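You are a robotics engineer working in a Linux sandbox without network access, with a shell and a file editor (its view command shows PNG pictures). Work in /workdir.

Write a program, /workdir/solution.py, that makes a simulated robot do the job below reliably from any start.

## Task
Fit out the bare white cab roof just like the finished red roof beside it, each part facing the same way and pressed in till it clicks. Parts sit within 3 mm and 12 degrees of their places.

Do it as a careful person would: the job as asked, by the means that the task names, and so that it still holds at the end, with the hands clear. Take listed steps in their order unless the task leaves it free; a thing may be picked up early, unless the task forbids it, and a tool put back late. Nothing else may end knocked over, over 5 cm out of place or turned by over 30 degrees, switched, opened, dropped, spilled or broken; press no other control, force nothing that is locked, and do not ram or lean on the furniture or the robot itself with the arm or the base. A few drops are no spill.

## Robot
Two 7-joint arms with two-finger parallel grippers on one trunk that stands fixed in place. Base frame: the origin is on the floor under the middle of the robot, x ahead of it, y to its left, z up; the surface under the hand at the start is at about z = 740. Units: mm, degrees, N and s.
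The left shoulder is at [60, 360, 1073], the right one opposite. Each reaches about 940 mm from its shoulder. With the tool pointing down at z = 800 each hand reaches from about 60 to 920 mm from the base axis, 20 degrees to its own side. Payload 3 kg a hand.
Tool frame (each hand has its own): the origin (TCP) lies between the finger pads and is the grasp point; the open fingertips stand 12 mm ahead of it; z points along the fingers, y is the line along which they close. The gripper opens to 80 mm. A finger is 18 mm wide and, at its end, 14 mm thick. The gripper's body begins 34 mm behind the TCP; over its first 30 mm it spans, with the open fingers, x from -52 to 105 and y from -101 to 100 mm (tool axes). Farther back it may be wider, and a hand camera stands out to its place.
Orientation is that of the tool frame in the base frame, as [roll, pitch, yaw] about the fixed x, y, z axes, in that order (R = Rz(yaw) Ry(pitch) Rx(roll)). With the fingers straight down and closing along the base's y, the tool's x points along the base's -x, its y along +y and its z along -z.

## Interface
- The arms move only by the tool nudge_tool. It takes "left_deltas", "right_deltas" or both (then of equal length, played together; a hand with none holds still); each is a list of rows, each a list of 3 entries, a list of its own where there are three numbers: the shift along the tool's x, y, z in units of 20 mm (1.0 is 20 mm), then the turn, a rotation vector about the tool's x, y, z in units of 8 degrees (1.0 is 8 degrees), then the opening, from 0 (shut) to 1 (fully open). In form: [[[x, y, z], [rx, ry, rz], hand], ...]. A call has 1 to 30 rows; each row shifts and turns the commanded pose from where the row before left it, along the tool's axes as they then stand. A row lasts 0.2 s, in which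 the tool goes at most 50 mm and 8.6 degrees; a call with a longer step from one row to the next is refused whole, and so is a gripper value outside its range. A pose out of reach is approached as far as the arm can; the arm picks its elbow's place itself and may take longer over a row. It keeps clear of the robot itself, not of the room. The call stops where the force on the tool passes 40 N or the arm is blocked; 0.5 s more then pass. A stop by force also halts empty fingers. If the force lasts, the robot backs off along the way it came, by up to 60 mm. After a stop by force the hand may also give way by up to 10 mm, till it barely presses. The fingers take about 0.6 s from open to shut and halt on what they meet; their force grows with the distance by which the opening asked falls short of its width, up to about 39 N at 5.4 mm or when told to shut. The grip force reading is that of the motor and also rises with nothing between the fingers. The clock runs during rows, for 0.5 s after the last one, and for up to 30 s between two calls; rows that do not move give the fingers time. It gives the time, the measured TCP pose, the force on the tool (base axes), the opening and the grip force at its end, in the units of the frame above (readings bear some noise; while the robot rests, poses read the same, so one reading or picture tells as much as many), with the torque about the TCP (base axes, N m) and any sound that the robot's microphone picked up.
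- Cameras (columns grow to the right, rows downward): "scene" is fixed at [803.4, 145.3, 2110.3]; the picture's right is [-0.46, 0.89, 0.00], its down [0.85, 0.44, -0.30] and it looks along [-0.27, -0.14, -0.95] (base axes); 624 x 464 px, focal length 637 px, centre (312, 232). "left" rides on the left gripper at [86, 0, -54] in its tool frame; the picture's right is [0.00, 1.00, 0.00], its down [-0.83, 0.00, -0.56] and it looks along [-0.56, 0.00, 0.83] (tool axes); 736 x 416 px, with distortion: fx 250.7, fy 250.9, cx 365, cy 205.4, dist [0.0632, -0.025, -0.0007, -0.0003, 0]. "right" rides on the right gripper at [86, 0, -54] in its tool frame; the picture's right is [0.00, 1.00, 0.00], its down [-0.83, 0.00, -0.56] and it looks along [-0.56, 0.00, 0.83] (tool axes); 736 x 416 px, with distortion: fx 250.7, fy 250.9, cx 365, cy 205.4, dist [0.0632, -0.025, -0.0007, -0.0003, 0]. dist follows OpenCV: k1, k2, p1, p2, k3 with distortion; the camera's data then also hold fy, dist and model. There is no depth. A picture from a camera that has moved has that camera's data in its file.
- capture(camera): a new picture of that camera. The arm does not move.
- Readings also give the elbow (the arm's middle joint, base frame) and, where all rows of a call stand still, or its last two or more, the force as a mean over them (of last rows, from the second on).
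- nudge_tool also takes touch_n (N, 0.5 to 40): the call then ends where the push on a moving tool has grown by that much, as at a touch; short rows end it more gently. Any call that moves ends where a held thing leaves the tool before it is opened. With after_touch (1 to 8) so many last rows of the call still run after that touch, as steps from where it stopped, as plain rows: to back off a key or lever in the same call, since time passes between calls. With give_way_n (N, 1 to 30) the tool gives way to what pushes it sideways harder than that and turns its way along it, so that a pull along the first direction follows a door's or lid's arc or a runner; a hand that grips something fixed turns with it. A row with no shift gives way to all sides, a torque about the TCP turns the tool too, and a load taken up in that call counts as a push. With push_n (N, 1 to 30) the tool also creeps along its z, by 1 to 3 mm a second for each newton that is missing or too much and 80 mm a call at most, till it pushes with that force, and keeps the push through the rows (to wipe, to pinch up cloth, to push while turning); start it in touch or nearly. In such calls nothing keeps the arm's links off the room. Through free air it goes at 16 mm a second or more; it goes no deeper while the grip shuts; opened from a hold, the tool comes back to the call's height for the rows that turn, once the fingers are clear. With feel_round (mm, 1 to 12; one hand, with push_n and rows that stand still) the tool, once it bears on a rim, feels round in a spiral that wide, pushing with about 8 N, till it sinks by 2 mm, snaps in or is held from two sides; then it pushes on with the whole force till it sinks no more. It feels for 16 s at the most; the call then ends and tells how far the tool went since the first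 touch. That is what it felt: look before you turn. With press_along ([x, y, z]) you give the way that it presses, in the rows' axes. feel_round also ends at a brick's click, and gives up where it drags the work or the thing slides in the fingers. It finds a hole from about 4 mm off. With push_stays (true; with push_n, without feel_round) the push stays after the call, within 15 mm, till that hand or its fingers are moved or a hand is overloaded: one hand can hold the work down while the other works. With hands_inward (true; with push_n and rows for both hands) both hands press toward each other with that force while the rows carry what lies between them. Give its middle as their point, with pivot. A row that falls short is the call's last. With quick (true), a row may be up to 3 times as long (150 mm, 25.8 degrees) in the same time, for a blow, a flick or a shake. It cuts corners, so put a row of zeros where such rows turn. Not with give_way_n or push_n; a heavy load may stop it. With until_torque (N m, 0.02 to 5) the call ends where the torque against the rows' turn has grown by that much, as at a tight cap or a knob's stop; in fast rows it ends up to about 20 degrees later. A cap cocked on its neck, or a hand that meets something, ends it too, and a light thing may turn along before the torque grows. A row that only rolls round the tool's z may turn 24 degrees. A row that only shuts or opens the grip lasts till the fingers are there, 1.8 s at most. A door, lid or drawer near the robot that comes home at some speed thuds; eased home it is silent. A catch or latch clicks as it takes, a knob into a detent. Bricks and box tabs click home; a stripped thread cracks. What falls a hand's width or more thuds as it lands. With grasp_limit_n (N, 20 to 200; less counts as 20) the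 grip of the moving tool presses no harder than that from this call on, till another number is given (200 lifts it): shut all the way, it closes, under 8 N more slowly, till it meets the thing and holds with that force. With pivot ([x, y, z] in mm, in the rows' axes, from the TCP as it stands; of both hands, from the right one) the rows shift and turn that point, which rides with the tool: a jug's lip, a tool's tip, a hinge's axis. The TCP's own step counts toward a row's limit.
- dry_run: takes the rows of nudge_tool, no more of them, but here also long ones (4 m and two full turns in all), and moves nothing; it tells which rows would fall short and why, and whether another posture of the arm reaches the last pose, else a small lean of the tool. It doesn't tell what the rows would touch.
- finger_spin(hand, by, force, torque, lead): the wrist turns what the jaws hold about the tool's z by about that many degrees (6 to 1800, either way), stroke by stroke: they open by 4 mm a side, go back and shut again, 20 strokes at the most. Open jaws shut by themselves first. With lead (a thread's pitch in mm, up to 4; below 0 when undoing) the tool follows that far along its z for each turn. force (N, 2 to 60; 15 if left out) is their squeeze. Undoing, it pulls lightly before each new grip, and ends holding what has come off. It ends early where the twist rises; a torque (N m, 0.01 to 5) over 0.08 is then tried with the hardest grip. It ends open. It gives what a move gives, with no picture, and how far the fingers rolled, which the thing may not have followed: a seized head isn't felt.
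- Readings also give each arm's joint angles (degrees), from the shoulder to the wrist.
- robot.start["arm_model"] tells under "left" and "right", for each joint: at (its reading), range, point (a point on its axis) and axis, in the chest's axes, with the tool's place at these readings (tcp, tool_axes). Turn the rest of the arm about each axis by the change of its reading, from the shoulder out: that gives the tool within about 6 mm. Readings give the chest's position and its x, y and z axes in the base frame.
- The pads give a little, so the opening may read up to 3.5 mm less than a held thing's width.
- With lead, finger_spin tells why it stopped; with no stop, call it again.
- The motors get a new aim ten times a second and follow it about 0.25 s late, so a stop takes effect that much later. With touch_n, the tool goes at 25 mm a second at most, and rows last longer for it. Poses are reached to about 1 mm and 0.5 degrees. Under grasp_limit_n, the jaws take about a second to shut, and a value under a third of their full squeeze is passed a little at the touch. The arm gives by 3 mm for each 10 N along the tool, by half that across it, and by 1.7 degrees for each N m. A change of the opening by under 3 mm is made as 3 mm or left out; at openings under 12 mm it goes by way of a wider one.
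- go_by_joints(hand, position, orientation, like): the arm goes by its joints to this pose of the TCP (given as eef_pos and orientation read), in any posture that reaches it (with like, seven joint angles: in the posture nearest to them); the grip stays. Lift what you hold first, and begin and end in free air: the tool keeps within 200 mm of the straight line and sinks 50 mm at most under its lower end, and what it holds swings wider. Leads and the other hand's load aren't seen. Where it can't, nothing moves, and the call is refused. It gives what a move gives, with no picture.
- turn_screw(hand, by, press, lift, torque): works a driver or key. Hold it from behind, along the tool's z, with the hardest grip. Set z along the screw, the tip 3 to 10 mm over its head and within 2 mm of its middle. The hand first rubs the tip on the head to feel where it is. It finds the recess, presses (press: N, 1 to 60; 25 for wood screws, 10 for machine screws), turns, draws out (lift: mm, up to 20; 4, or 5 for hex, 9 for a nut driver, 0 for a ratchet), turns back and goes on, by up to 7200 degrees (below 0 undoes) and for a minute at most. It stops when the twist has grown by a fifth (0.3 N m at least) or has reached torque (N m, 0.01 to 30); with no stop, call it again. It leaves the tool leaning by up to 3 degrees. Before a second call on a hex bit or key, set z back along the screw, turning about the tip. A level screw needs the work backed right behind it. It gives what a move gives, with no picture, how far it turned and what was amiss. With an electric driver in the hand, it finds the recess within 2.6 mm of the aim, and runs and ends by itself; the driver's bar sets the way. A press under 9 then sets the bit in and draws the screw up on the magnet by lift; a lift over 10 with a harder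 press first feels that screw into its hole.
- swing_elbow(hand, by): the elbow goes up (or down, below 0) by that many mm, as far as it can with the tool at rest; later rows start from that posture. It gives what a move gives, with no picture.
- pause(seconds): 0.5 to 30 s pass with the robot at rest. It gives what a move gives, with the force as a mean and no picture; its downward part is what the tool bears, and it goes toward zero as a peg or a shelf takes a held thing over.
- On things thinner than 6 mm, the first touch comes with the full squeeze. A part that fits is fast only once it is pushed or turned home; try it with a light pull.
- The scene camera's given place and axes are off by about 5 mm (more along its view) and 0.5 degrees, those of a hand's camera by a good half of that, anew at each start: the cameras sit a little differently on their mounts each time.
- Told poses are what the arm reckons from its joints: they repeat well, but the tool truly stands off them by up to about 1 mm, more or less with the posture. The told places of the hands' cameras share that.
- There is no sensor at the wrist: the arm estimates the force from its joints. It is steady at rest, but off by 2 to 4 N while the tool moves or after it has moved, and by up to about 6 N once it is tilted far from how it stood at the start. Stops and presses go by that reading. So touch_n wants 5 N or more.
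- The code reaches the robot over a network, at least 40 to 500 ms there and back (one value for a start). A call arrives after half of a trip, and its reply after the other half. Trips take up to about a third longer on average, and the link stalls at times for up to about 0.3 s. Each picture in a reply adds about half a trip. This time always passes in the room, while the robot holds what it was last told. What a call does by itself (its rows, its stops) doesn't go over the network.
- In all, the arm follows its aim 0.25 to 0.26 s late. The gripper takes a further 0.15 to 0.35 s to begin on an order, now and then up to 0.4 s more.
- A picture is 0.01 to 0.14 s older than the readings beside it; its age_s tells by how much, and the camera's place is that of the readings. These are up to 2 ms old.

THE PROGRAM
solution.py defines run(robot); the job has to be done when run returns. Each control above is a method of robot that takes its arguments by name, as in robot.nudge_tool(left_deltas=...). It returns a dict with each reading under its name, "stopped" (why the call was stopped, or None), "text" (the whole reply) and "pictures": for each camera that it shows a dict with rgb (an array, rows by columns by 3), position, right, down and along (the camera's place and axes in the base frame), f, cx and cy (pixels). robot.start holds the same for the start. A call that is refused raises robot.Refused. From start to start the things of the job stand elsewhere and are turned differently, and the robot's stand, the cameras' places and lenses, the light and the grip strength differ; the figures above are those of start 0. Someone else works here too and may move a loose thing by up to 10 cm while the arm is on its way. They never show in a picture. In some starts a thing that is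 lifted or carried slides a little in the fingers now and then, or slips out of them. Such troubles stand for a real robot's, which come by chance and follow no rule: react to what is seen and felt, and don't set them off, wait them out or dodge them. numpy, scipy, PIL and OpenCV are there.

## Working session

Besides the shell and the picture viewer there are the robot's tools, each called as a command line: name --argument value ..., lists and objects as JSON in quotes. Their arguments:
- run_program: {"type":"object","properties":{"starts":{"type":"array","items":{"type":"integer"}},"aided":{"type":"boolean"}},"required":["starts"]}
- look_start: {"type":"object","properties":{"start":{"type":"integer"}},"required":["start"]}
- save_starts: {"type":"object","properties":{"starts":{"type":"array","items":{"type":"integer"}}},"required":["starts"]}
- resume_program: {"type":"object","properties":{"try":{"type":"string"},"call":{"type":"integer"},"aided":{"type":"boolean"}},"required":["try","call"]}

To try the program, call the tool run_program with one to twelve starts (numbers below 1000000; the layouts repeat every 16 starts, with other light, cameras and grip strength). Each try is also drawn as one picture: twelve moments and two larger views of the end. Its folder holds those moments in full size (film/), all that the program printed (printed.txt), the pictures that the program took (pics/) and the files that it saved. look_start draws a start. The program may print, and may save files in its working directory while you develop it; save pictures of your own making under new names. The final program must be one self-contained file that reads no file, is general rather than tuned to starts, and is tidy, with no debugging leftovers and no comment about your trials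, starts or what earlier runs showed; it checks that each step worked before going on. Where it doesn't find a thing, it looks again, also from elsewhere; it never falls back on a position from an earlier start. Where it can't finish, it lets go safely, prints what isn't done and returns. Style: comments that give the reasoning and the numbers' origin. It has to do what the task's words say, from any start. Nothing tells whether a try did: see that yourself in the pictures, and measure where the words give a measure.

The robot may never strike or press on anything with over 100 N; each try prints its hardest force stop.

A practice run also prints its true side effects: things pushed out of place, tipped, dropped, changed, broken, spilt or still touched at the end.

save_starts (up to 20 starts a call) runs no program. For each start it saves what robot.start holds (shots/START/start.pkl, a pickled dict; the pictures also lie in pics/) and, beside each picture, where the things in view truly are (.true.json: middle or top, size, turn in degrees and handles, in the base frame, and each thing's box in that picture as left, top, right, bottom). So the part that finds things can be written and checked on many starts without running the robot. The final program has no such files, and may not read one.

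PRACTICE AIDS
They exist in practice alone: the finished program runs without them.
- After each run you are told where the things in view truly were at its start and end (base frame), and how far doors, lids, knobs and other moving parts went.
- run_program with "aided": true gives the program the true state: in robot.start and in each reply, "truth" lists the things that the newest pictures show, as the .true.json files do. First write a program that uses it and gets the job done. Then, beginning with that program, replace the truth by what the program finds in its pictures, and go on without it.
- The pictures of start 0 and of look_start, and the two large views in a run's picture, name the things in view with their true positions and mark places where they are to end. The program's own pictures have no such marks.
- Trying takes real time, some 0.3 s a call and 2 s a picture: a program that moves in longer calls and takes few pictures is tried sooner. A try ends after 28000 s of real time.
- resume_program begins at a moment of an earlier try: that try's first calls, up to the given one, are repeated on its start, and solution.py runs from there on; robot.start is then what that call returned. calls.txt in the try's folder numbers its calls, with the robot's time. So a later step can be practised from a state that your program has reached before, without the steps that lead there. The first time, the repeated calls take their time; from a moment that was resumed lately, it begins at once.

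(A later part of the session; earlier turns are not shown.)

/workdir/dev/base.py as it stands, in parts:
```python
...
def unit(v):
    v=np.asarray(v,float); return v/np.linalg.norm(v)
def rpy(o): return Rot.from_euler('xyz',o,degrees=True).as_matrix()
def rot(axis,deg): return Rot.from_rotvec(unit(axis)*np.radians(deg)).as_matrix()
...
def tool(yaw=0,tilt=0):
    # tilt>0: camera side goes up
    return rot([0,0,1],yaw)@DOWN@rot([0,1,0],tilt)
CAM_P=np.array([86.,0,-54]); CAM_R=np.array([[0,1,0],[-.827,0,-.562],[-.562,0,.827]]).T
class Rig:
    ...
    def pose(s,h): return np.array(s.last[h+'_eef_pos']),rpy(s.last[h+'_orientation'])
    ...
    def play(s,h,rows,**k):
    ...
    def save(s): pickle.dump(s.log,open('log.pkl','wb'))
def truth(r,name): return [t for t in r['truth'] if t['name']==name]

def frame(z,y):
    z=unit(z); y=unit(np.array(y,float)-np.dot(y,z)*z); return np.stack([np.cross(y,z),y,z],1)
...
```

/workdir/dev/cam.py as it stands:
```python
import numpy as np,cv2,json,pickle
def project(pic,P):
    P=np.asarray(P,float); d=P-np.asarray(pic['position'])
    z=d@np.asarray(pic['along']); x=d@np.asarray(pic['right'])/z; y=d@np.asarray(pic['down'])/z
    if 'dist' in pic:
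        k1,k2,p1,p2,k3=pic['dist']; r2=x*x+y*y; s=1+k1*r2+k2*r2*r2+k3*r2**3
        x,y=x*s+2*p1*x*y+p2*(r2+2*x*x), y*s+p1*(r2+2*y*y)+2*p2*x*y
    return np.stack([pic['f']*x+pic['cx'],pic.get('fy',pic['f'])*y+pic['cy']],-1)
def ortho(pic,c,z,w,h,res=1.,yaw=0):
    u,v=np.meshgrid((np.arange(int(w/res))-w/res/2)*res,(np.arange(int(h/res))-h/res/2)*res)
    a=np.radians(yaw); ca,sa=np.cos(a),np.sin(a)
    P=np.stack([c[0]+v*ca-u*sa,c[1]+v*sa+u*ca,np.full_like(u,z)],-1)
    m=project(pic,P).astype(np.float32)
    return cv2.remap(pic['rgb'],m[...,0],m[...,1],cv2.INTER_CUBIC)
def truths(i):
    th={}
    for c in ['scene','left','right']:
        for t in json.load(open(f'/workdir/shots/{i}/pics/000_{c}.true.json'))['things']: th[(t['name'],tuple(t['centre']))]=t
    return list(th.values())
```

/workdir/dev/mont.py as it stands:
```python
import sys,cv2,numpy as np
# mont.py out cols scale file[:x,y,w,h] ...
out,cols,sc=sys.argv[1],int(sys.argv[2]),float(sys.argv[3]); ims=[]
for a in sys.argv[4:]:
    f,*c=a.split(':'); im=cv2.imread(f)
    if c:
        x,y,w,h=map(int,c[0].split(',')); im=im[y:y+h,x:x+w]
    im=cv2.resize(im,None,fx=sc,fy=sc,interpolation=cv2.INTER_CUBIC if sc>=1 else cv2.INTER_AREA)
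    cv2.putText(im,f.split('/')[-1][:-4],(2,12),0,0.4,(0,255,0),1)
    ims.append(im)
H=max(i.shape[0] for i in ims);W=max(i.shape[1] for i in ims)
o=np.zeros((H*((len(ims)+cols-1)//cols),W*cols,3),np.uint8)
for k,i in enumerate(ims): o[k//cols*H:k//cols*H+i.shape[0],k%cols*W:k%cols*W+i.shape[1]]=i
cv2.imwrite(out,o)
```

run_program --starts '[0]'

```text
start 0: the program ran to its end; ended at 32 s after 17 calls; force stops 1, the hardest at 40 N; side effects: none; picture: runs/003_start0/film.png
truly, at the start (base frame, mm): bare cab roof middle [556.0, -79.0, 760.0], turned -87.0 degrees; spot lamp middle [436.0, 49.0, 746.0], turned -29.0 degrees; spot lamp middle [432.0, -131.0, 746.0], turned 163.0 degrees; spot lamp middle [446.0, 101.0, 746.0], turned -154.0 degrees; spot lamp middle [497.0, 46.0, 746.0], turned -103.0 degrees; long air horn middle [630.0, -315.0, 747.0], turned 84.0 degrees; short air horn middle [426.0, -177.0, 747.0], turned -51.0 degrees; beacon middle [584.0, 93.0, 765.0], turned -168.0 degrees; beacon middle [627.0, 163.0, 748.0], turned 95.0 degrees; roof cooler middle [640.0, -213.0, 751.0], turned 69.0 degrees; aerial middle [577.0, -261.0, 793.0], turned -89.0 degrees; lamp block middle [545.0, 108.0, 749.0], turned -90.0 degrees; horn block middle [536.0, -234.0, 749.0], turned -89.0 degrees; finished cab roof middle [553.0, 288.0, 799.0], turned -86.0 degrees; loading ramp middle [720.0, 227.0, 746.0], turned -90.0 degrees; spare floor panel middle [745.0, 0.0, 744.0], turned -90.0 degrees
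truly, at the end (base frame, mm): bare cab roof middle [556.0, -79.0, 760.0], turned -87.0 degrees; spot lamp middle [446.0, 101.0, 746.0], turned -154.0 degrees; spot lamp middle [497.0, 46.0, 746.0], turned -103.0 degrees; long air horn middle [630.0, -315.0, 747.0], turned 84.0 degrees; beacon middle [584.0, 93.0, 765.0], turned -168.0 degrees; beacon middle [627.0, 163.0, 748.0], turned 95.0 degrees; roof cooler middle [640.0, -213.0, 751.0], turned 69.0 degrees; aerial middle [577.0, -261.0, 793.0], turned -89.0 degrees; lamp block middle [545.0, 108.0, 749.0], turned -90.0 degrees; finished cab roof middle [553.0, 288.0, 799.0], turned -86.0 degrees; spare floor panel middle [745.0, 0.0, 744.0], turned -90.0 degrees; loading ramp middle [720.0, 227.0, 746.0], turned -90.0 degrees; horn block middle [536.0, -234.0, 749.0], turned -89.0 degrees; plywood bracket blank middle [825.0, 155.0, 742.0], turned -103.0 degrees; sanding block middle [880.0, 65.0, 753.0], turned -2.0 degrees; paint brush middle [814.0, -159.0, 745.0], turned 5.0 degrees
move right [ 520 -300 1050] err [-0.5 -0.7  0.3] ang [0.1 0.  0.1] F [2.7, 0.8, 0.2] w 80.1 t 1.2
move left [520  60 950] err [-0.7 -0.2 -0.5] ang [ 0.1 -0.  -0. ] F [-0.4, -0.3, 2.8] w 80.1 t 3.0
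move right [ 520 -250 1000] err [-0.2 -0.3 -0.4] ang [-0.1 -0.   0. ] F [0.5, 0.3, 0.6] w 80.1 t 6.3
move right [ 520.   -107.01 1050.77] err [ 0.2  -0.69  0.73] ang [-0.    0.11 -0.13] F [2.1, -0.4, -1.1] w 80.1 t 8.8
move left [520  60 950] err [-0.7  0.2  0.4] ang [-0.1  0.2  0.3] F [-1.5, -2.4, 0.6] w 80.1 t 13.2
move left [520  60 950] err [-0.3  0.1 -0.1] ang [ 0.2  0.1 -0.3] F [0.3, 0.7, 1.6] w 16.4 t 20.2
move left [520  60 950] err [-0.6 -0.2 -0.1] ang [ 0.2 -0.  -0.1] F [-0.7, -2.5, 1.2] w 16.4 t 23.5
move left [520  60 950] err [0.2 0.2 0.4] ang [ 0.1 -0.1  0.5] F [-0.9, -1.7, 2.2] w 16.4 t 27.5
move right [ 520.      2.99 1010.77] err [  4.6  -12.29   5.83] ang [ 0.8  -0.01 -0.9 ] F [1.1, -24.3, 11.6] w 80.1 t 29.1
   ## ['stops so far: 1, the hardest at 40 N', 'stopped in row 3 (left hand): the force on the tool passed its limit at 40 N (the readings are from after the stop) (hand on the other arm); the commanded pose is now the measured one']
move left [520  60 950] err [-1.8  7.5 -5.3] ang [ -1.46  -2.19 -81.59] F [2.2, -0.9, -0.3] w 16.4 t 31.2
t: 31.2
left_eef_pos: [518.2, 67.5, 944.7]
left_orientation: [-177.6, 0.3, -171.6]
left_ft_force: [2.2, -0.9, -0.3]
left_moment: [0.08, 0.22, 0.08]
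left_gripper_width: 16.4
left_grasp_force: 0.1
left_joint angles: [49.6, 8.7, -17.4, 128.7, 6.4, 41.4, 36.1]
left_elbow: [160.0, 279.9, 1373.1]
right_eef_pos: [528.0, -9.6, 1014.1]
right_orientation: [179.3, 56.8, -91.5]
right_ft_force: [1.8, 0.2, 0.6]
right_moment: [-0.19, -0.09, 0.38]
right_gripper_width: 80.1
right_grasp_force: 0.1
right_joint angles: [30.4, 5.4, -3.0, 129.4, 81.6, 48.5, -122.6]
right_elbow: [159.2, -307.1, 1380.1]
left joints allow a turn about the tool's z of: [250.0, -80.0]
chest position: [-0.0, 0.1, 1073.1]
chest axes: [[1.0, 0.0, 0.0001], [0.0, 1.0, -0.0001], [-0.0001, 0.0001, 1.0]]
stops so far: 1, the hardest at 40 N
stopped in row 3 (left hand): the force on the tool passed its limit at 40 N (the readings are from after the stop) (hand on the other arm); the commanded pose is now the measured one
```

```bash
cd /workdir; ls runs/003*/pics
```

```text
000_left.json
000_left.png
000_right.json
000_right.png
000_scene.json
000_scene.png
006_right.json
006_right.png
009_right.json
009_right.png
011_right.json
011_right.png
015_right.json
015_right.png
019_right.json
019_right.png
021_right.json
021_right.png
```

```bash
cd /workdir; P=runs/003_start0/pics; python3 dev/mont.py v/a.png 2 2 $P/006_right.png:150,0,440,330 $P/009_right.png:150,0,440,330 $P/011_right.png:150,0,440,330 $P/015_right.png:150,0,440,330
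```

```text
(no output)
```

View /workdir/v/a.png

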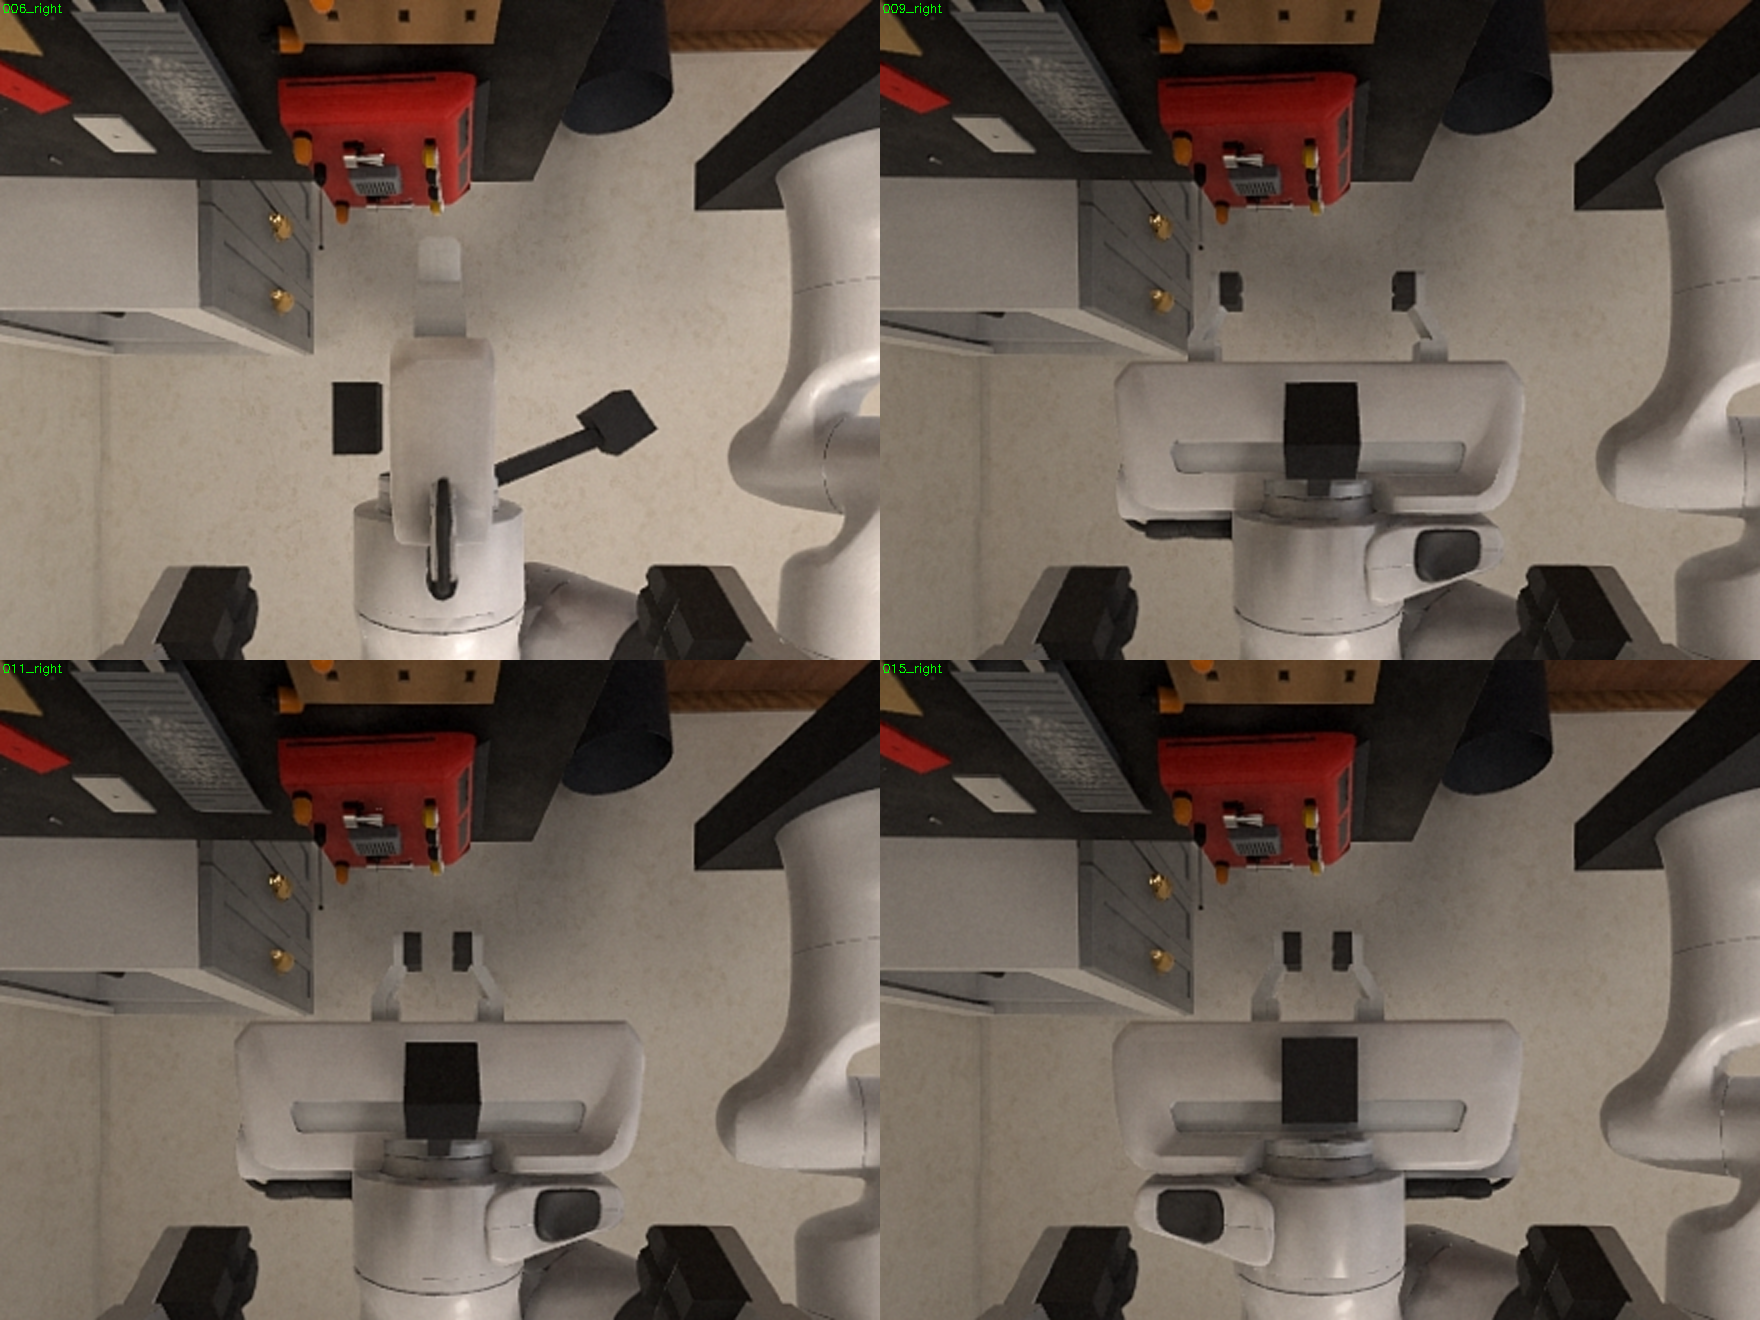

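```bash
cd /workdir
python3 -c "
import sys;sys.path.insert(0,'dev')
from cam import *
from base import *
ims=[]
for i in range(16):
    s=pickle.load(open(f'shots/{i}/start.pkl','rb'))
    o=[]
    for h in ['left','right']:
        p=s['pictures'][h]; R=rpy(s[h+'_orientation']); t=np.array(s[h+'_eef_pos'])
        C=R.T@np.stack([p['right'],p['down'],p['along']],1)
        o+= [R.T@(p['position']-t), np.degrees(Rot.from_matrix(C@CAM_R.T).as_rotvec())]
        if i<8: ims.append(cv2.resize(np.hstack([p['rgb'][265:355,195:285],p['rgb'][265:355,445:535]]),None,fx=2,fy=2,interpolation=cv2.INTER_CUBIC))
    print(i,*o)
cv2.imwrite('v/a.png',np.vstack([np.hstack(ims[k*4:k*4+4]) for k in range(4)])[...,::-1])
"
```

```text
0 [ 86.1    1.15 -54.2 ] [ 0.03  0.   -0.01] [ 86.8   0.3 -54.7] [ 0.05 -0.03  0.04]
1 [ 85.71   1.7  -54.35] [ 0.01 -0.    0.03] [ 87.2   -0.19 -54.7 ] [ 0.07 -0.03 -0.03]
2 [ 87.8  -0.  -54.4] [-0.03 -0.   -0.02] [ 85.9   -1.15 -54.3 ] [-0.03 -0.03 -0.04]
3 [ 85.2    1.35 -54.25] [0.13 0.07 0.09] [ 87.1   0.4 -54.8] [0.1  0.04 0.04]
4 [ 84.5   1.  -54.3] [-0.02 -0.03  0.01] [ 87.     0.55 -54.75] [-0.03 -0.09 -0.04]
5 [ 85.8    1.35 -54.6 ] [ 0.01 -0.07 -0.06] [ 87.3  -0.1 -54.5] [-0.03 -0.07  0.01]
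6 [ 86.7    1.75 -54.3 ] [-0.04 -0.06  0.04] [ 86.6  -0.6 -54.6] [-0.03 -0.05  0.05]
7 [ 86.5    1.85 -54.3 ] [-0.03 -0.04 -0.14] [ 87.1   -0.49 -55.  ] [ 0.01 -0.04 -0.06]
8 [ 84.8    0.05 -54.4 ] [ 0.03 -0.16  0.04] [ 86.2   0.9 -54.5] [ 0.05 -0.14  0.01]
9 [ 87.3  -0.5 -54.4] [-0.01 -0.08 -0.08] [ 86.    -0.85 -54.8 ] [ 0.03 -0.12 -0.09]
10 [ 87.3  -0.6 -54.3] [-0.15 -0.05 -0.06] [ 85.6  -0.3 -54.5] [-0.11 -0.07 -0.03]
11 [ 84.6   1.2 -54.4] [ 0.04  0.05 -0.03] [ 87.1   0.7 -54.6] [0.03 0.14 0.06]
12 [ 87.1   -1.55 -54.05] [ 0.09 -0.13 -0.02] [ 85.71  -0.   -54.25] [ 0.17 -0.06 -0.05]
13 [ 85.2   -0.75 -54.1 ] [-0.07 -0.1  -0.03] [ 86.    0.7 -54.4] [-0.06 -0.08 -0.04]
14 [ 86.3  -1.4 -54.2] [-0.09  0.06  0.09] [ 85.1    0.4  -54.65] [-0.13  0.08  0.05]
15 [ 86.6   1.9 -54.4] [ 0.07 -0.11 -0.02] [ 87.2   -0.55 -54.6 ] [ 0.03 -0.06 -0.07]
```

View /workdir/v/a.png

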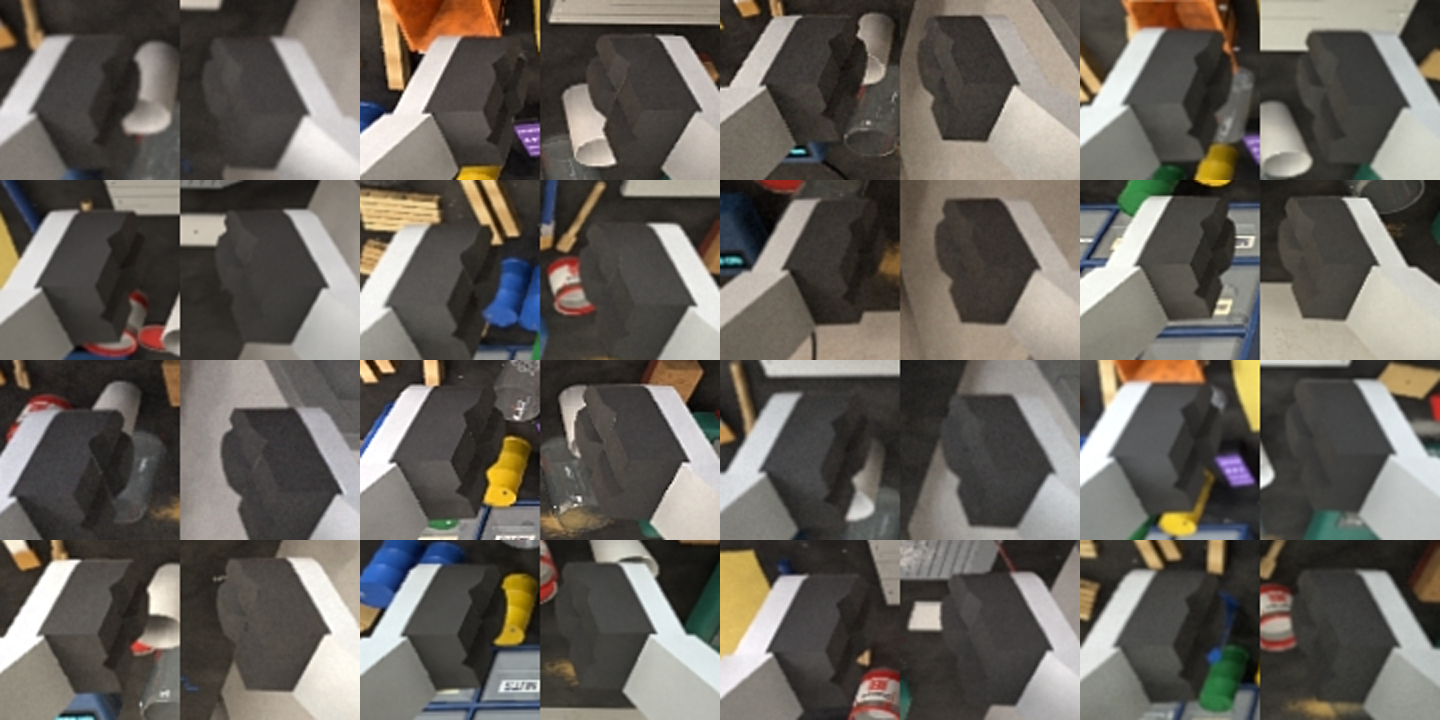

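```bash
cd /workdir; python3 -c "
import sys;sys.path.insert(0,'dev')
from cam import *
from base import *
for run in ['002','003']:
  for tag,h,s in pickle.load(open(f'runs/{run}_start0/log.pkl','rb')):
        p=s['pictures'][h]; R=rpy(s[h+'_orientation']); t=np.array(s[h+'_eef_pos'])
        C=R.T@np.stack([p['right'],p['down'],p['along']],1)
        print(h,t,s[h+'_orientation'],R.T@(p['position']-t), np.degrees(Rot.from_matrix(C@CAM_R.T).as_rotvec()),p['position']-t-R@[86,0,-54.4], p['age_s'])
"
```

```text
Traceback (most recent call last):
  File "<string>", line 7, in <module>
    p=s['pictures'][h]; R=rpy(s[h+'_orientation']); t=np.array(s[h+'_eef_pos'])
                              ~^^^^^^^^^^^^^^^^^^
KeyError: 'left_orientation'
```

```bash
cd /workdir; python3 -c "
import pickle
l=pickle.load(open('runs/002_start0/log.pkl','rb'))
print(l[0][2].keys(), l[0][2]['text'], {k:v for k,v in l[0][2]['pictures']['left'].items() if k!='rgb'})
"; cat runs/002_start0/pics/003_left.json;echo; cat runs/002_start0/pics/013_left.json; echo; cat runs/002_start0/pics/017_left.json;echo;  cat runs/002_start0/pics/021_left.json
```

```text
dict_keys(['stopped', 'text', 'taken', 'truth', 'pictures']) taken {'position': array([552.3, 289. , 950.1]), 'right': array([-3.9e-03,  1.0e+00,  8.0e-04]), 'down': array([1.    , 0.0039, 0.0062]), 'along': array([ 6.2e-03,  9.0e-04, -1.0e+00]), 'f': 250.7, 'cx': 365.0, 'cy': 205.4, 'fy': 250.9, 'dist': array([ 0.0632, -0.025 , -0.0007, -0.0003,  0.    ]), 'model': 'radial', 'age_s': 0.102}
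{"position": [552.3, 289.0, 950.1], "right": [-0.0039, 1.0, 0.0008], "down": [1.0, 0.0039, 0.0062], "along": [0.0062, 0.0009, -1.0], "f": 250.7, "cx": 365.0, "cy": 205.4, "fy": 250.9, "dist": [0.0632, -0.025, -0.0007, -0.0003, 0], "model": "radial", "age_s": 0.102}
{"position": [553.0, 375.1, 944.5], "right": [1.0, 0.0021, -0.0025], "down": [0.0032, -0.8261, 0.5635], "along": [-0.0008, -0.5635, -0.8261], "f": 250.7, "cx": 365.0, "cy": 205.4, "fy": 250.9, "dist": [0.0632, -0.025, -0.0007, -0.0003, 0], "model": "radial", "age_s": 0.079}
{"position": [552.8, 203.5, 942.4], "right": [-1.0, 0.0053, 0.0031], "down": [0.0062, 0.8251, 0.565], "along": [0.0004, 0.5651, -0.8251], "f": 250.7, "cx": 365.0, "cy": 205.4, "fy": 250.9, "dist": [0.0632, -0.025, -0.0007, -0.0003, 0], "model": "radial", "age_s": 0.102}
{"position": [374.9, 71.4, 854.0], "right": [0.0063, 1.0, -0.0017], "down": [0.8257, -0.0042, 0.5642], "along": [0.5642, -0.0049, -0.8257], "f": 250.7, "cx": 365.0, "cy": 205.4, "fy": 250.9, "dist": [0.0632, -0.025, -0.0007, -0.0003, 0], "model": "radial", "age_s": 0.082}
```

```bash
cd /workdir; cat > dev/kin.py <<'EOF'
def skew(v): return np.array([[0,-v[2],v[1]],[v[2],0,-v[0]],[-v[1],v[0],0.]])
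class Kin:
    def __init__(s,start,h):
        m=start['arm_model'][h]; c=np.array(start['chest position'])
        s.q0=np.array(m['at']); s.lim=np.array(m['range']); s.pt=np.array(m['point'])+c; s.ax=np.array([unit(a) for a in m['axis']])
        s.p0=np.array(m['tcp'])+c; s.R0=rpy(start[h+'_orientation'])
    def fk(s,q):
        R=np.eye(3);t=np.zeros(3);P=[];A=[]
        for i in range(7):
            P.append(R@s.pt[i]+t);A.append(R@s.ax[i])
            K=skew(s.ax[i]);a=np.radians(q[i]-s.q0[i]);E=np.eye(3)+np.sin(a)*K+(1-np.cos(a))*K@K
            t=t+R@(s.pt[i]-E@s.pt[i]);R=R@E
        return R@s.p0+t,R@s.R0,np.array(P),np.array(A)
    def ik(s,p,R,q,it=60,centre=0.):
        q=np.array(q,float); mid=s.lim.mean(1); half=(s.lim[:,1]-s.lim[:,0])/2
        for k in range(it):
            pc,Rc,P,A=s.fk(q)
            e=np.r_[(p-pc)/200,Rot.from_matrix(R@Rc.T).as_rotvec()]
            J=np.vstack([np.cross(A,pc-P).T/200,A.T])
            Ji=J.T@np.linalg.inv(J@J.T+1e-3*np.eye(6))
            d=Ji@e
            if centre and k<it-5: d+=(np.eye(7)-Ji@J)@(-centre*((q-mid)/half)**5)
            d*=min(1,0.3/np.abs(d).max()); q=np.clip(q+np.degrees(d),s.lim[:,0],s.lim[:,1])
            if not centre and np.abs(e).max()<1e-3: break
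        return q,np.abs(e).max()
    def margin(s,q): return np.minimum(q-s.lim[:,0],s.lim[:,1]-q).min()
    def follow(s,q,path):
        m=1e9;em=0
        for p,R in path:
            q,e=s.ik(p,R,q); m=min(m,s.margin(q)); em=max(em,e)
        return q,m,em
EOF
cat > dev/t1.py <<'EOF'
exec(open('dev/base.py').read());exec(open('dev/kin.py').read())
st=pickle.load(open('shots/0/start.pkl','rb'))
K={h:Kin(st,h) for h in('left','right')}
def path(p,yaw,Rt):
    # yaw first then tilt
    o=[(p,tool(y)) for y in np.linspace(0,yaw,10)]
    rv=Rot.from_matrix(Rt@tool(yaw).T).as_rotvec()
    return o+[(p,Rot.from_rotvec(rv*k).as_matrix()@tool(yaw)) for k in np.linspace(0,1,10)]
# A=left
for P in ([500,0,900],[560,50,900]):
 for psi in (0,-20,20):
  for tb in (15,30,45):
    P=np.array(P,float);Z=rot([0,0,1],psi)
    zB=Z@np.array([0,np.sin(np.radians(tb)),-np.cos(np.radians(tb))]); zA=Z@np.array([0,-np.cos(np.radians(tb)),-np.sin(np.radians(tb))])
    RA=np.stack([zB,np.cross(zA,zB),zA],1)
    q,m,e=K['left'].follow(K['left'].q0,path(P,psi-90,RA))
    o=f'{P} psi {psi} tb {tb} A {q.round()} m{m:.0f} e{e:.2f}'
    for yaw,sg in((0,1),(180,-1)):
        RB=frame(zB,-sg*zA)
        q,m,e=K['right'].follow(K['right'].q0,path(P,psi+yaw,RB)); o+=f' | B{yaw} {q.round()} m{m:.0f} e{e:.2f}'
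    print(o.replace('. ',' ').replace('  ',' ').replace('  ',' '))
EOF
python3 dev/t1.py
```

```text
[500 0 900.] psi 0 tb 15 A [ -48 74 78 135 48 7 -137.] m25 e0.00 | B0 [ 11 17 26 130 11 26 27.] m44 e0.00 | B180 [ -18 26 54 130 -18 27 -133.] m44 e0.00
[500 0 900.] psi 0 tb 30 A [ -42 56 76 136 47 5 -123.] m38 e0.00 | B0 [ -5 19 43 133 37 19 -0.] m41 e0.00 | B180 [ -30 35 63 135 -14 15 -143.] m39 e0.00
[500 0 900.] psi 0 tb 45 A [ -31 36 68 135 44 10 -106.] m39 e0.00 | B0 [-23 29 60 133 60 16 -28.] m41 e0.00 | B180 [ -40 49 68 138 -14 6 -152.] m36 e0.00
[500 0 900.] psi -20 tb 15 A [ -36 52 62 124 48 44 -134.] m46 e0.00 | B0 [ 17 15 22 132 7 21 51.] m42 e0.00 | B180 [ -12 22 48 132 -19 22 -110.] m42 e0.00
[500 0 900.] psi -20 tb 30 A [ -31 41 61 126 45 37 -126.] m46 e0.00 | B0 [ -5 20 46 137 34 4 23.] m37 e0.00 | B180 [ -21 27 54 139 -18 2 -117.] m35 e0.00
[500 0 900.] psi -20 tb 45 A [ -23 31 56 128 37 33 -114.] m46 e0.00 | B0 [-31 44 73 140 39 -16 1.] m17 e0.00 | B180 [ -26 37 56 143 -21 -15 -123.] m18 e0.00
[500 0 900.] psi 20 tb 15 A [-47 89 72 145 -4 -29 -93.] m4 e0.00 | B0 [ 8 19 29 126 10 34 7.] m48 e0.00 | B180 [ -22 31 58 126 -20 35 -152.] m48 e0.00
[500 0 900.] psi 20 tb 30 A [-40 66 73 145 11 -27 -84.] m6 e0.00 | B0 [ -4 21 39 127 30 33 -13.] m47 e0.00 | B180 [ -33 40 66 129 -14 29 -162.] m45 e0.00
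[500 0 900.] psi 20 tb 45 A [-31 42 69 142 23 -15 -74.] m18 e0.00 | B0 [-15 27 47 127 46 37 -30.] m47 e0.00 | B180 [ -40 54 71 130 -10 27 -172.] m37 e0.00
[560 50 900.] psi 0 tb 15 A [ -48 61 70 128 53 24 -137.] m38 e0.00 | B0 [ 15 28 24 113 2 33 34.] m61 e0.00 | B180 [ -12 40 53 111 -31 37 -125.] m59 e0.00
[560 50 900.] psi 0 tb 30 A [ -42 47 68 129 49 20 -125.] m45 e0.00 | B0 [ -0 31 39 118 18 21 15.] m54 e0.00 | B180 [ -22 47 59 117 -29 23 -132.] m52 e0.00
[560 50 900.] psi 0 tb 45 A [ -31 34 59 129 42 21 -109.] m45 e0.00 | B0 [-17 41 57 121 30 13 -4.] m46 e0.00 | B180 [ -30 58 64 121 -29 13 -140.] m41 e0.00
[560 50 900.] psi -20 tb 15 A [ -36 51 56 115 43 54 -131.] m48 e0.00 | B0 [ 20 26 19 116 1 27 56.] m54 e0.00 | B180 [ -7 36 47 114 -32 31 -103.] m60 e0.00
[560 50 900.] psi -20 tb 30 A [ -31 42 54 118 39 47 -124.] m53 e0.00 | B0 [ 5 28 34 123 14 9 39.] m42 e0.00 | B180 [ -13 38 49 122 -34 11 -104.] m44 e0.00
[560 50 900.] psi -20 tb 45 A [ -24 33 49 120 32 41 -115.] m53 e0.00 | B0 [-16 42 57 128 17 -9 24.] m24 e0.00 | B180 [ -16 43 48 125 -37 -8 -107.] m25 e0.00
[560 50 900.] psi 20 tb 15 A [ -55 90 77 140 16 -17 -113.] m9 e0.00 | B0 [ 11 30 28 109 1 40 14.] m65 e0.00 | B180 [ -14 45 57 108 -32 45 -145.] m54 e0.00
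[560 50 900.] psi 20 tb 30 A [ -47 67 76 139 26 -16 -102.] m17 e0.00 | B0 [ -1 34 39 111 16 36 -1.] m63 e0.00 | B180 [ -23 53 63 111 -26 38 -154.] m46 e0.00
[560 50 900.] psi 20 tb 45 A [-36 42 69 136 33 -6 -89.] m27 e0.00 | B0 [-12 40 49 112 27 36 -15.] m59 e0.00 | B180 [ -31 64 69 112 -22 34 -163.] m35 e0.00
```

```bash
cd /workdir; cat >> dev/base.py <<'EOF'
SIDE={'left':1,'right':-1}
def split(R):
    z=R[:,2]; ax=np.cross([0,0,-1],z); n=np.linalg.norm(ax)
    sw=ax/n*np.arctan2(n,-z[2]) if n>1e-9 else np.zeros(3)
    T=Rot.from_rotvec(-sw).as_matrix()@R
    return sw,np.degrees(np.arctan2(-T[1,0],-T[0,0]))
def unwrap(h,p,yaw):
    mid=np.degrees(np.arctan2(p[1]-360*SIDE[h],p[0]-60))-45*SIDE[h]
    return mid+(yaw-mid+180)%360-180
def path_rows(g,h,p,R,op=None,step=45,ang=8.2,n=None):
    p0,R0=g.cmd[h]; p=np.asarray(p,float)
    s0,y0=split(R0); s1,y1=split(R); y0=unwrap(h,p0,y0); y1=unwrap(h,p,y1)
    m=n or max(1,int(np.ceil(np.linalg.norm(p-p0)/step)))
    while True:
        rows=[];pc,Rc=p0,R0
        for k in np.arange(1,m+1)/m:
            pn=p0+(p-p0)*k; Rn=Rot.from_rotvec(s0+(s1-s0)*k).as_matrix()@tool(y0+(y1-y0)*k)
            rows.append([Rc.T@(pn-pc)/20,np.degrees(Rot.from_matrix(Rc.T@Rn).as_rotvec())/8,g.open[h] if op is None else op]); pc,Rc=pn,Rn
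        if max(np.linalg.norm(r[1]) for r in rows)*8<=ang: return rows
        m+=1
def go(g,h,p,R,op=None,step=45,quiet=False,**k):
    r=g.play(h,path_rows(g,h,p,R,op,step),**k); q,Q=g.pose(h)
    if not quiet: print('go',h,np.array(p).round(),'err',q-p,'ang',np.degrees(Rot.from_matrix(Q@R.T).as_rotvec()).round(1),'F',r[h+'_ft_force'],'w',r[h+'_gripper_width'],'t',r['t'],np.array(r[h+'_joint angles']).round().astype(int))
    return r
def snap(g,cam,tag=''):
    r=g.r.capture(camera=cam); g.log.append((tag,cam,r['pictures'][cam],{k:v for k,v in g.last.items() if k not in('pictures','text')},r.get('truth'))); return r['pictures'][cam]
def view(g,h,target,dist,R,tag='',op=None,quiet=True):
    c=np.array(target,float)-dist*(R@CAM_R[:,2]); go(g,h,c-R@CAM_P,R,op=op,quiet=quiet)
    a=g.pose(h)[0]; g.last=g.r.pause(seconds=0.5); print('  settle',g.pose(h)[0]-a,end=''); return snap(g,h,tag)
EOF
cat > dev/e3.py <<'EOF'
def run(robot):
    t0=time.time()
    g=Rig(robot)
    c=np.array(truth(robot.start,'bare cab roof')[0]['centre']); c[2]=780
    park={'left':[450,420,1020],'right':[450,-420,1020]}
    for h in('left','right'): go(g,h,park[h],tool())
    for h in('left','right'):
        s=SIDE[h]
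        for yaw,tilt,d,op,off in[(0,34,200,1,0),(0,10,190,.5,-20),(-60*s,34,200,.2,0),(-120*s,20,200,0,0),(-180*s,34,200,.5,0),(-90*s,0,190,.3,-20),(40*s,20,200,1,0),(0,0,150,.3,-60),(0,0,150,1,-60)]:
            R=tool(yaw,tilt); view(g,h,c-off*rot([0,0,1],yaw)@[-1,0,0],d,R,f'cal {yaw} {tilt}',op=op)
        go(g,h,park[h],tool())
    print('real',time.time()-t0)
    g.save()
EOF
cat dev/base.py dev/e3.py > solution.py
```

```text
(no output)
```

run_program --starts '[1,2,4]' --aided true

```text
start 1: the program ran to its end; ended at 75 s after 58 calls; force stops 0; side effects: none; picture: runs/004_start1/film.png
truly, at the start (base frame, mm): bare cab roof middle [610.0, 80.0, 760.0], turned -82.0 degrees; spot lamp middle [478.0, 54.0, 746.0], turned 15.0 degrees; spot lamp middle [670.0, 222.0, 746.0], turned 0.0 degrees; spot lamp middle [482.0, 108.0, 746.0], turned -170.0 degrees; spot lamp middle [496.0, 227.0, 746.0], turned -92.0 degrees; long air horn middle [546.0, -150.0, 747.0], turned 122.0 degrees; short air horn middle [469.0, 9.0, 747.0], turned 110.0 degrees; beacon middle [679.0, 264.0, 748.0], turned 128.0 degrees; beacon middle [503.0, 267.0, 748.0], turned -125.0 degrees; roof cooler middle [681.0, -214.0, 751.0], turned -34.0 degrees; aerial middle [634.0, -114.0, 793.0], turned -84.0 degrees; horn block middle [591.0, -90.0, 749.0], turned -84.0 degrees; finished cab roof middle [598.0, 424.0, 799.0], turned -94.0 degrees; lamp block middle [595.0, 258.0, 749.0], turned -90.0 degrees; loading ramp middle [770.0, 377.0, 746.0], turned -90.0 degrees
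truly, at the end (base frame, mm): bare cab roof middle [610.0, 80.0, 760.0], turned -82.0 degrees; spot lamp middle [478.0, 54.0, 746.0], turned 15.0 degrees; spot lamp middle [670.0, 222.0, 746.0], turned 0.0 degrees; spot lamp middle [482.0, 108.0, 746.0], turned -170.0 degrees; spot lamp middle [496.0, 227.0, 746.0], turned -92.0 degrees; long air horn middle [546.0, -150.0, 747.0], turned 122.0 degrees; short air horn middle [469.0, 9.0, 747.0], turned 110.0 degrees; beacon middle [679.0, 264.0, 748.0], turned 128.0 degrees; beacon middle [503.0, 267.0, 748.0], turned -125.0 degrees; roof cooler middle [681.0, -214.0, 751.0], turned -34.0 degrees; aerial middle [634.0, -114.0, 793.0], turned -84.0 degrees; finished cab roof middle [598.0, 424.0, 799.0], turned -94.0 degrees; lamp block middle [595.0, 258.0, 749.0], turned -90.0 degrees; loading ramp middle [770.0, 377.0, 746.0], turned -90.0 degrees; near cab door middle [475.0, -845.0, 899.0], turned to 0.0 degrees (shut 0.0, open 80.0)
truly, parts that move: near cab door turns from 0 (shut) to 80 (open) degrees: 0 at the start, 0 to 0 on the way, 0 at the end
go left [ 450  420 1020] err [-0.5 -0.3 -0.4] ang [-0.1 -0.2 -0.1] F [0.0, 1.5, -0.4] w 80.0 t 1.4 [ -3 -23  -6 151  -3  52  -7]
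go right [ 450 -420 1020] err [ 0.9 -0.1  0.1] ang [-0.1  0.1  0.2] F [-0.2, -1.3, 0.8] w 80.0 t 4.3 [ 10 -24 -18 150  -9  53  -2]
  settle [ 0.1 -0.1 -0.2]  settle [ 0.2  0.1 -0.4]  settle [-0.5 -0.1  0. ]  settle [0. 0. 0.]  settle [ 0.3  0.2 -0.1]  settle [ 0.  -0.2 -0.2]  settle [-0.7  0.3  0.1]  settle [-0.1 -0.3  0.5]  settle [0. 0. 0.]go left [ 450  420 1020] err [-0.7  0.1 -0.4] ang [-0.2 -0.1  0.1] F [-1.1, 2.5, -0.6] w 79.5 t 37.3 [ -1 -24  -8 151  -4  52  -6]
   ## ['right hand out of reach, approached as far as the arm can: row 13 (row 13: the arm is stretched; short by 39.0 mm and 2.0 degrees)']
  settle [ 0.1 -0.1  0.1]  settle [0.4 0.1 0. ]   ## ['right hand out of reach, approached as far as the arm can: row 8 (row 8: the arm is stretched; short by 8.0 mm and 8.0 degrees)']
  settle [0.1 0.  0.1]  settle [ 0.1  0.1 -0.1]  settle [-0.1  0.2 -0.1]  settle [-0.2  0.4  0.3]  settle [0.  0.1 0.1]  settle [-0.3  0.3  0.1]  settle [0. 0. 0.]go right [ 450 -420 1020] err [-91.6 -18.5 -31.4] ang [ 1.6 -6.4 -6.6] F [0.5, -1.5, -0.1] w 80.0 t 74.6 [ 16 -50 -38 169 -33  52  15]
real 78.54027581214905

start 2: the program ran to its end; ended at 92 s after 58 calls; force stops 0; side effects: none; picture: runs/004_start2/film.png
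truly, at the start (base frame, mm): bare cab roof middle [648.0, 90.0, 760.0], turned -90.0 degrees; spot lamp middle [649.0, 201.0, 746.0], turned 38.0 degrees; spot lamp middle [512.0, 203.0, 746.0], turned -173.0 degrees; spot lamp middle [749.0, 197.0, 746.0], turned -1.0 degrees; spot lamp middle [745.0, 252.0, 746.0], turned -16.0 degrees; long air horn middle [628.0, -202.0, 747.0], turned 105.0 degrees; short air horn middle [688.0, -124.0, 747.0], turned 172.0 degrees; beacon middle [521.0, 343.0, 748.0], turned 130.0 degrees; beacon middle [512.0, 8.0, 748.0], turned -156.0 degrees; roof cooler middle [742.0, -52.0, 751.0], turned 150.0 degrees; aerial middle [641.0, -98.0, 793.0], turned -86.0 degrees; lamp block middle [645.0, 258.0, 749.0], turned -90.0 degrees; finished cab roof middle [648.0, 428.0, 799.0], turned -87.0 degrees; loading ramp middle [820.0, 377.0, 746.0], turned -90.0 degrees; horn block middle [600.0, -72.0, 749.0], turned -86.0 degrees; spare floor panel middle [845.0, 150.0, 744.0], turned -90.0 degrees
truly, at the end (base frame, mm): bare cab roof middle [648.0, 90.0, 760.0], turned -90.0 degrees; spot lamp middle [649.0, 201.0, 746.0], turned 38.0 degrees; spot lamp middle [512.0, 203.0, 746.0], turned -173.0 degrees; spot lamp middle [749.0, 197.0, 746.0], turned -1.0 degrees; spot lamp middle [745.0, 252.0, 746.0], turned -16.0 degrees; long air horn middle [628.0, -202.0, 747.0], turned 105.0 degrees; short air horn middle [688.0, -124.0, 747.0], turned 172.0 degrees; beacon middle [521.0, 343.0, 748.0], turned 130.0 degrees; beacon middle [512.0, 8.0, 748.0], turned -156.0 degrees; roof cooler middle [742.0, -52.0, 751.0], turned 150.0 degrees; aerial middle [641.0, -98.0, 793.0], turned -86.0 degrees; finished cab roof middle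 [648.0, 428.0, 799.0], turned -87.0 degrees; lamp block middle [645.0, 258.0, 749.0], turned -90.0 degrees; near cab door middle [525.0, -845.0, 899.0], turned to 0.0 degrees (shut 0.0, open 80.0)
truly, parts that move: near cab door turns from 0 (shut) to 80 (open) degrees: 0 at the start, 0 to 0 on the way, 0 at the end
go left [ 450  420 1020] err [-0.8 -0.1  0.1] ang [-0.2 -0.2 -0. ] F [0.5, 0.2, 0.1] w 80.0 t 1.7 [ -3 -23  -6 151  -3  52  -7]
go right [ 450 -420 1020] err [-0.5 -0.7 -1. ] ang [ 0.2 -0.1  0. ] F [0.1, 1.3, -0.8] w 80.0 t 3.8 [  1 -23 -10 151  -5  52  -5]
  settle [0.2 0.4 0.5]  settle [ 0.2 -0.2 -0.3]  settle [-0.3 -0.1 -0.4]  settle [0.1 0.1 0.1]  settle [ 0.3  0.5 -0.3]  settle [0. 0. 0.]  settle [0.2 0.1 0.1]  settle [-0.3 -0.3 -0.2]  settle [0. 0. 0.]go left [ 450  420 1020] err [ 1.  -0.1  0.6] ang [-0.  -0.   0.1] F [0.4, -0.9, -0.7] w 79.7 t 47.3 [  0 -23  -8 150  -4  53  -5]
   ## ['right hand out of reach, approached as far as the arm can: row 12 (row 12: the arm is stretched; short by 32.0 mm and 2.0 degrees)']
  settle [-0.3  0.3  0.3]  settle [ 0.2 -0.3 -0.3]   ## ['right hand out of reach, approached as far as the arm can: row 8 (row 8: the arm is stretched; short by 6.0 mm and 5.0 degrees)']
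  settle [ 0.  -0.1 -0.3]  settle [0.1 0.  0. ]  settle [ 0.1 -0.1 -0.3]  settle [0.3 0.  0. ]  settle [-0.1 -0.1  0. ]  settle [-0.5  0.3 -0.4]  settle [0. 0. 0.]go right [ 450 -420 1020] err [-92.5 -53.2 -28.4] ang [ 1.4 -7.6 -4.3] F [-0.5, -1.0, 0.6] w 80.0 t 91.9 [  4 -45 -31 169 -25  47   0]
real 93.98891186714172

start 4: the program ran to its end; ended at 76 s after 58 calls; force stops 0; side effects: none; picture: runs/004_start4/film.png
truly, at the start (base frame, mm): bare cab roof middle [600.0, 72.0, 760.0], turned -88.0 degrees; spot lamp middle [694.0, 196.0, 746.0], turned 64.0 degrees; spot lamp middle [693.0, 313.0, 746.0], turned -145.0 degrees; spot lamp middle [485.0, 204.0, 746.0], turned 104.0 degrees; spot lamp middle [476.0, 162.0, 746.0], turned 102.0 degrees; long air horn middle [586.0, -190.0, 747.0], turned -134.0 degrees; short air horn middle [503.0, -135.0, 747.0], turned 135.0 degrees; beacon middle [512.0, 281.0, 748.0], turned -132.0 degrees; beacon middle [466.0, 248.0, 748.0], turned -172.0 degrees; roof cooler middle [483.0, -86.0, 751.0], turned 79.0 degrees; aerial middle [647.0, -106.0, 793.0], turned -88.0 degrees; horn block middle [606.0, -79.0, 749.0], turned -88.0 degrees; finished cab roof middle [570.0, 433.0, 799.0], turned -86.0 degrees; lamp block middle [595.0, 258.0, 749.0], turned -90.0 degrees; loading ramp middle [770.0, 377.0, 746.0], turned -90.0 degrees; model skip middle [780.0, -295.0, 763.0], turned 0.0 degrees
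truly, at the end (base frame, mm): bare cab roof middle [600.0, 72.0, 760.0], turned -88.0 degrees; spot lamp middle [694.0, 196.0, 746.0], turned 64.0 degrees; spot lamp middle [693.0, 313.0, 746.0], turned -145.0 degrees; spot lamp middle [485.0, 204.0, 746.0], turned 104.0 degrees; spot lamp middle [476.0, 162.0, 746.0], turned 102.0 degrees; long air horn middle [586.0, -190.0, 747.0], turned -134.0 degrees; short air horn middle [503.0, -135.0, 747.0], turned 135.0 degrees; beacon middle [512.0, 281.0, 748.0], turned -132.0 degrees; beacon middle [466.0, 248.0, 748.0], turned -172.0 degrees; roof cooler middle [483.0, -86.0, 751.0], turned 79.0 degrees; aerial middle [647.0, -106.0, 793.0], turned -88.0 degrees; finished cab roof middle [570.0, 433.0, 799.0], turned -86.0 degrees; lamp block middle [595.0, 258.0, 749.0], turned -90.0 degrees; loading ramp middle [770.0, 377.0, 746.0], turned -90.0 degrees; near cab door middle [475.0, -845.0, 899.0], turned to 0.0 degrees (shut 0.0, open 80.0)
truly, parts that move: near cab door turns from 0 (shut) to 80 (open) degrees: 0 at the start, 0 to 0 on the way, 0 at the end
go left [ 450  420 1020] err [-0.6  0.6 -0.3] ang [-0.  -0.1  0. ] F [0.8, -0.5, -1.1] w 80.1 t 1.5 [ -5 -23  -4 151  -2  52  -8]
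go right [ 450 -420 1020] err [-0.5 -0.1 -0.3] ang [0.3 0.  0. ] F [2.1, 1.5, -0.8] w 80.1 t 3.7 [  5 -24 -14 151  -7  53  -4]
  settle [ 0.   0.  -0.3]  settle [0.  0.1 0. ]  settle [-0.4 -0.1 -0.2]  settle [ 0.2 -0.3  0.1]  settle [ 0.1  0.1 -0.1]  settle [0.2 0.3 0.1]  settle [0.2 0.2 0. ]  settle [ 0.   0.  -0.1]  settle [0. 0. 0.]go left [ 450  420 1020] err [-1.1  0.2 -0.5] ang [-0.2 -0.3  0.1] F [1.8, -0.9, -1.4] w 80.1 t 39.2 [ -2 -24  -7 151  -3  52  -6]
   ## ['right hand out of reach, approached as far as the arm can: row 13 (row 13: the arm is stretched; short by 24.0 mm and 1.0 degrees)']
  settle [ 0.   0.  -0.1]  settle [0.1 0.1 0.1]   ## ['right hand out of reach, approached as far as the arm can: row 8 (row 8: the arm is stretched; short by 9.0 mm and 8.0 degrees)']
  settle [0.2 0.1 1.1]  settle [ 0.   0.3 -0.4]  settle [ 0.1 -0.1 -0.1]  settle [0.  0.2 0.2]  settle [-0.1  0.1 -0.1]  settle [-0.2  0.2 -0.1]  settle [0. 0. 0.]go right [ 450 -420 1020] err [-88.2  -6.5 -31.3] ang [ 2.1 -5.8 -6.5] F [0.3, 1.1, 0.0] w 80.1 t 75.6 [  8 -45 -25 170 -20  48   8]
real 78.92342472076416
```

```bash
cd /workdir; ls runs
```

```text
002_start0
003_start0
004_start1
004_start2
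004_start4
```

```bash
cd /workdir
python3 -c "
import sys;sys.path.insert(0,'dev')
from cam import *
ims=[]
for st,c,y in [(1,[610,80],-82),(2,[648,90],-90),(4,[600,72],-88)]:
    l=pickle.load(open(f'runs/004_start{st}/log.pkl','rb'))
    for k in ([0,3] if st==1 else [4,10] if st==2 else [14,16]):
        ims.append(ortho(l[k][2],c,780,200,200,0.33,y+90))
cv2.imwrite('v/a.png',np.vstack([np.hstack(ims[k*3:k*3+3]) for k in range(2)])[...,::-1])
"
```

```text
(no output)
```

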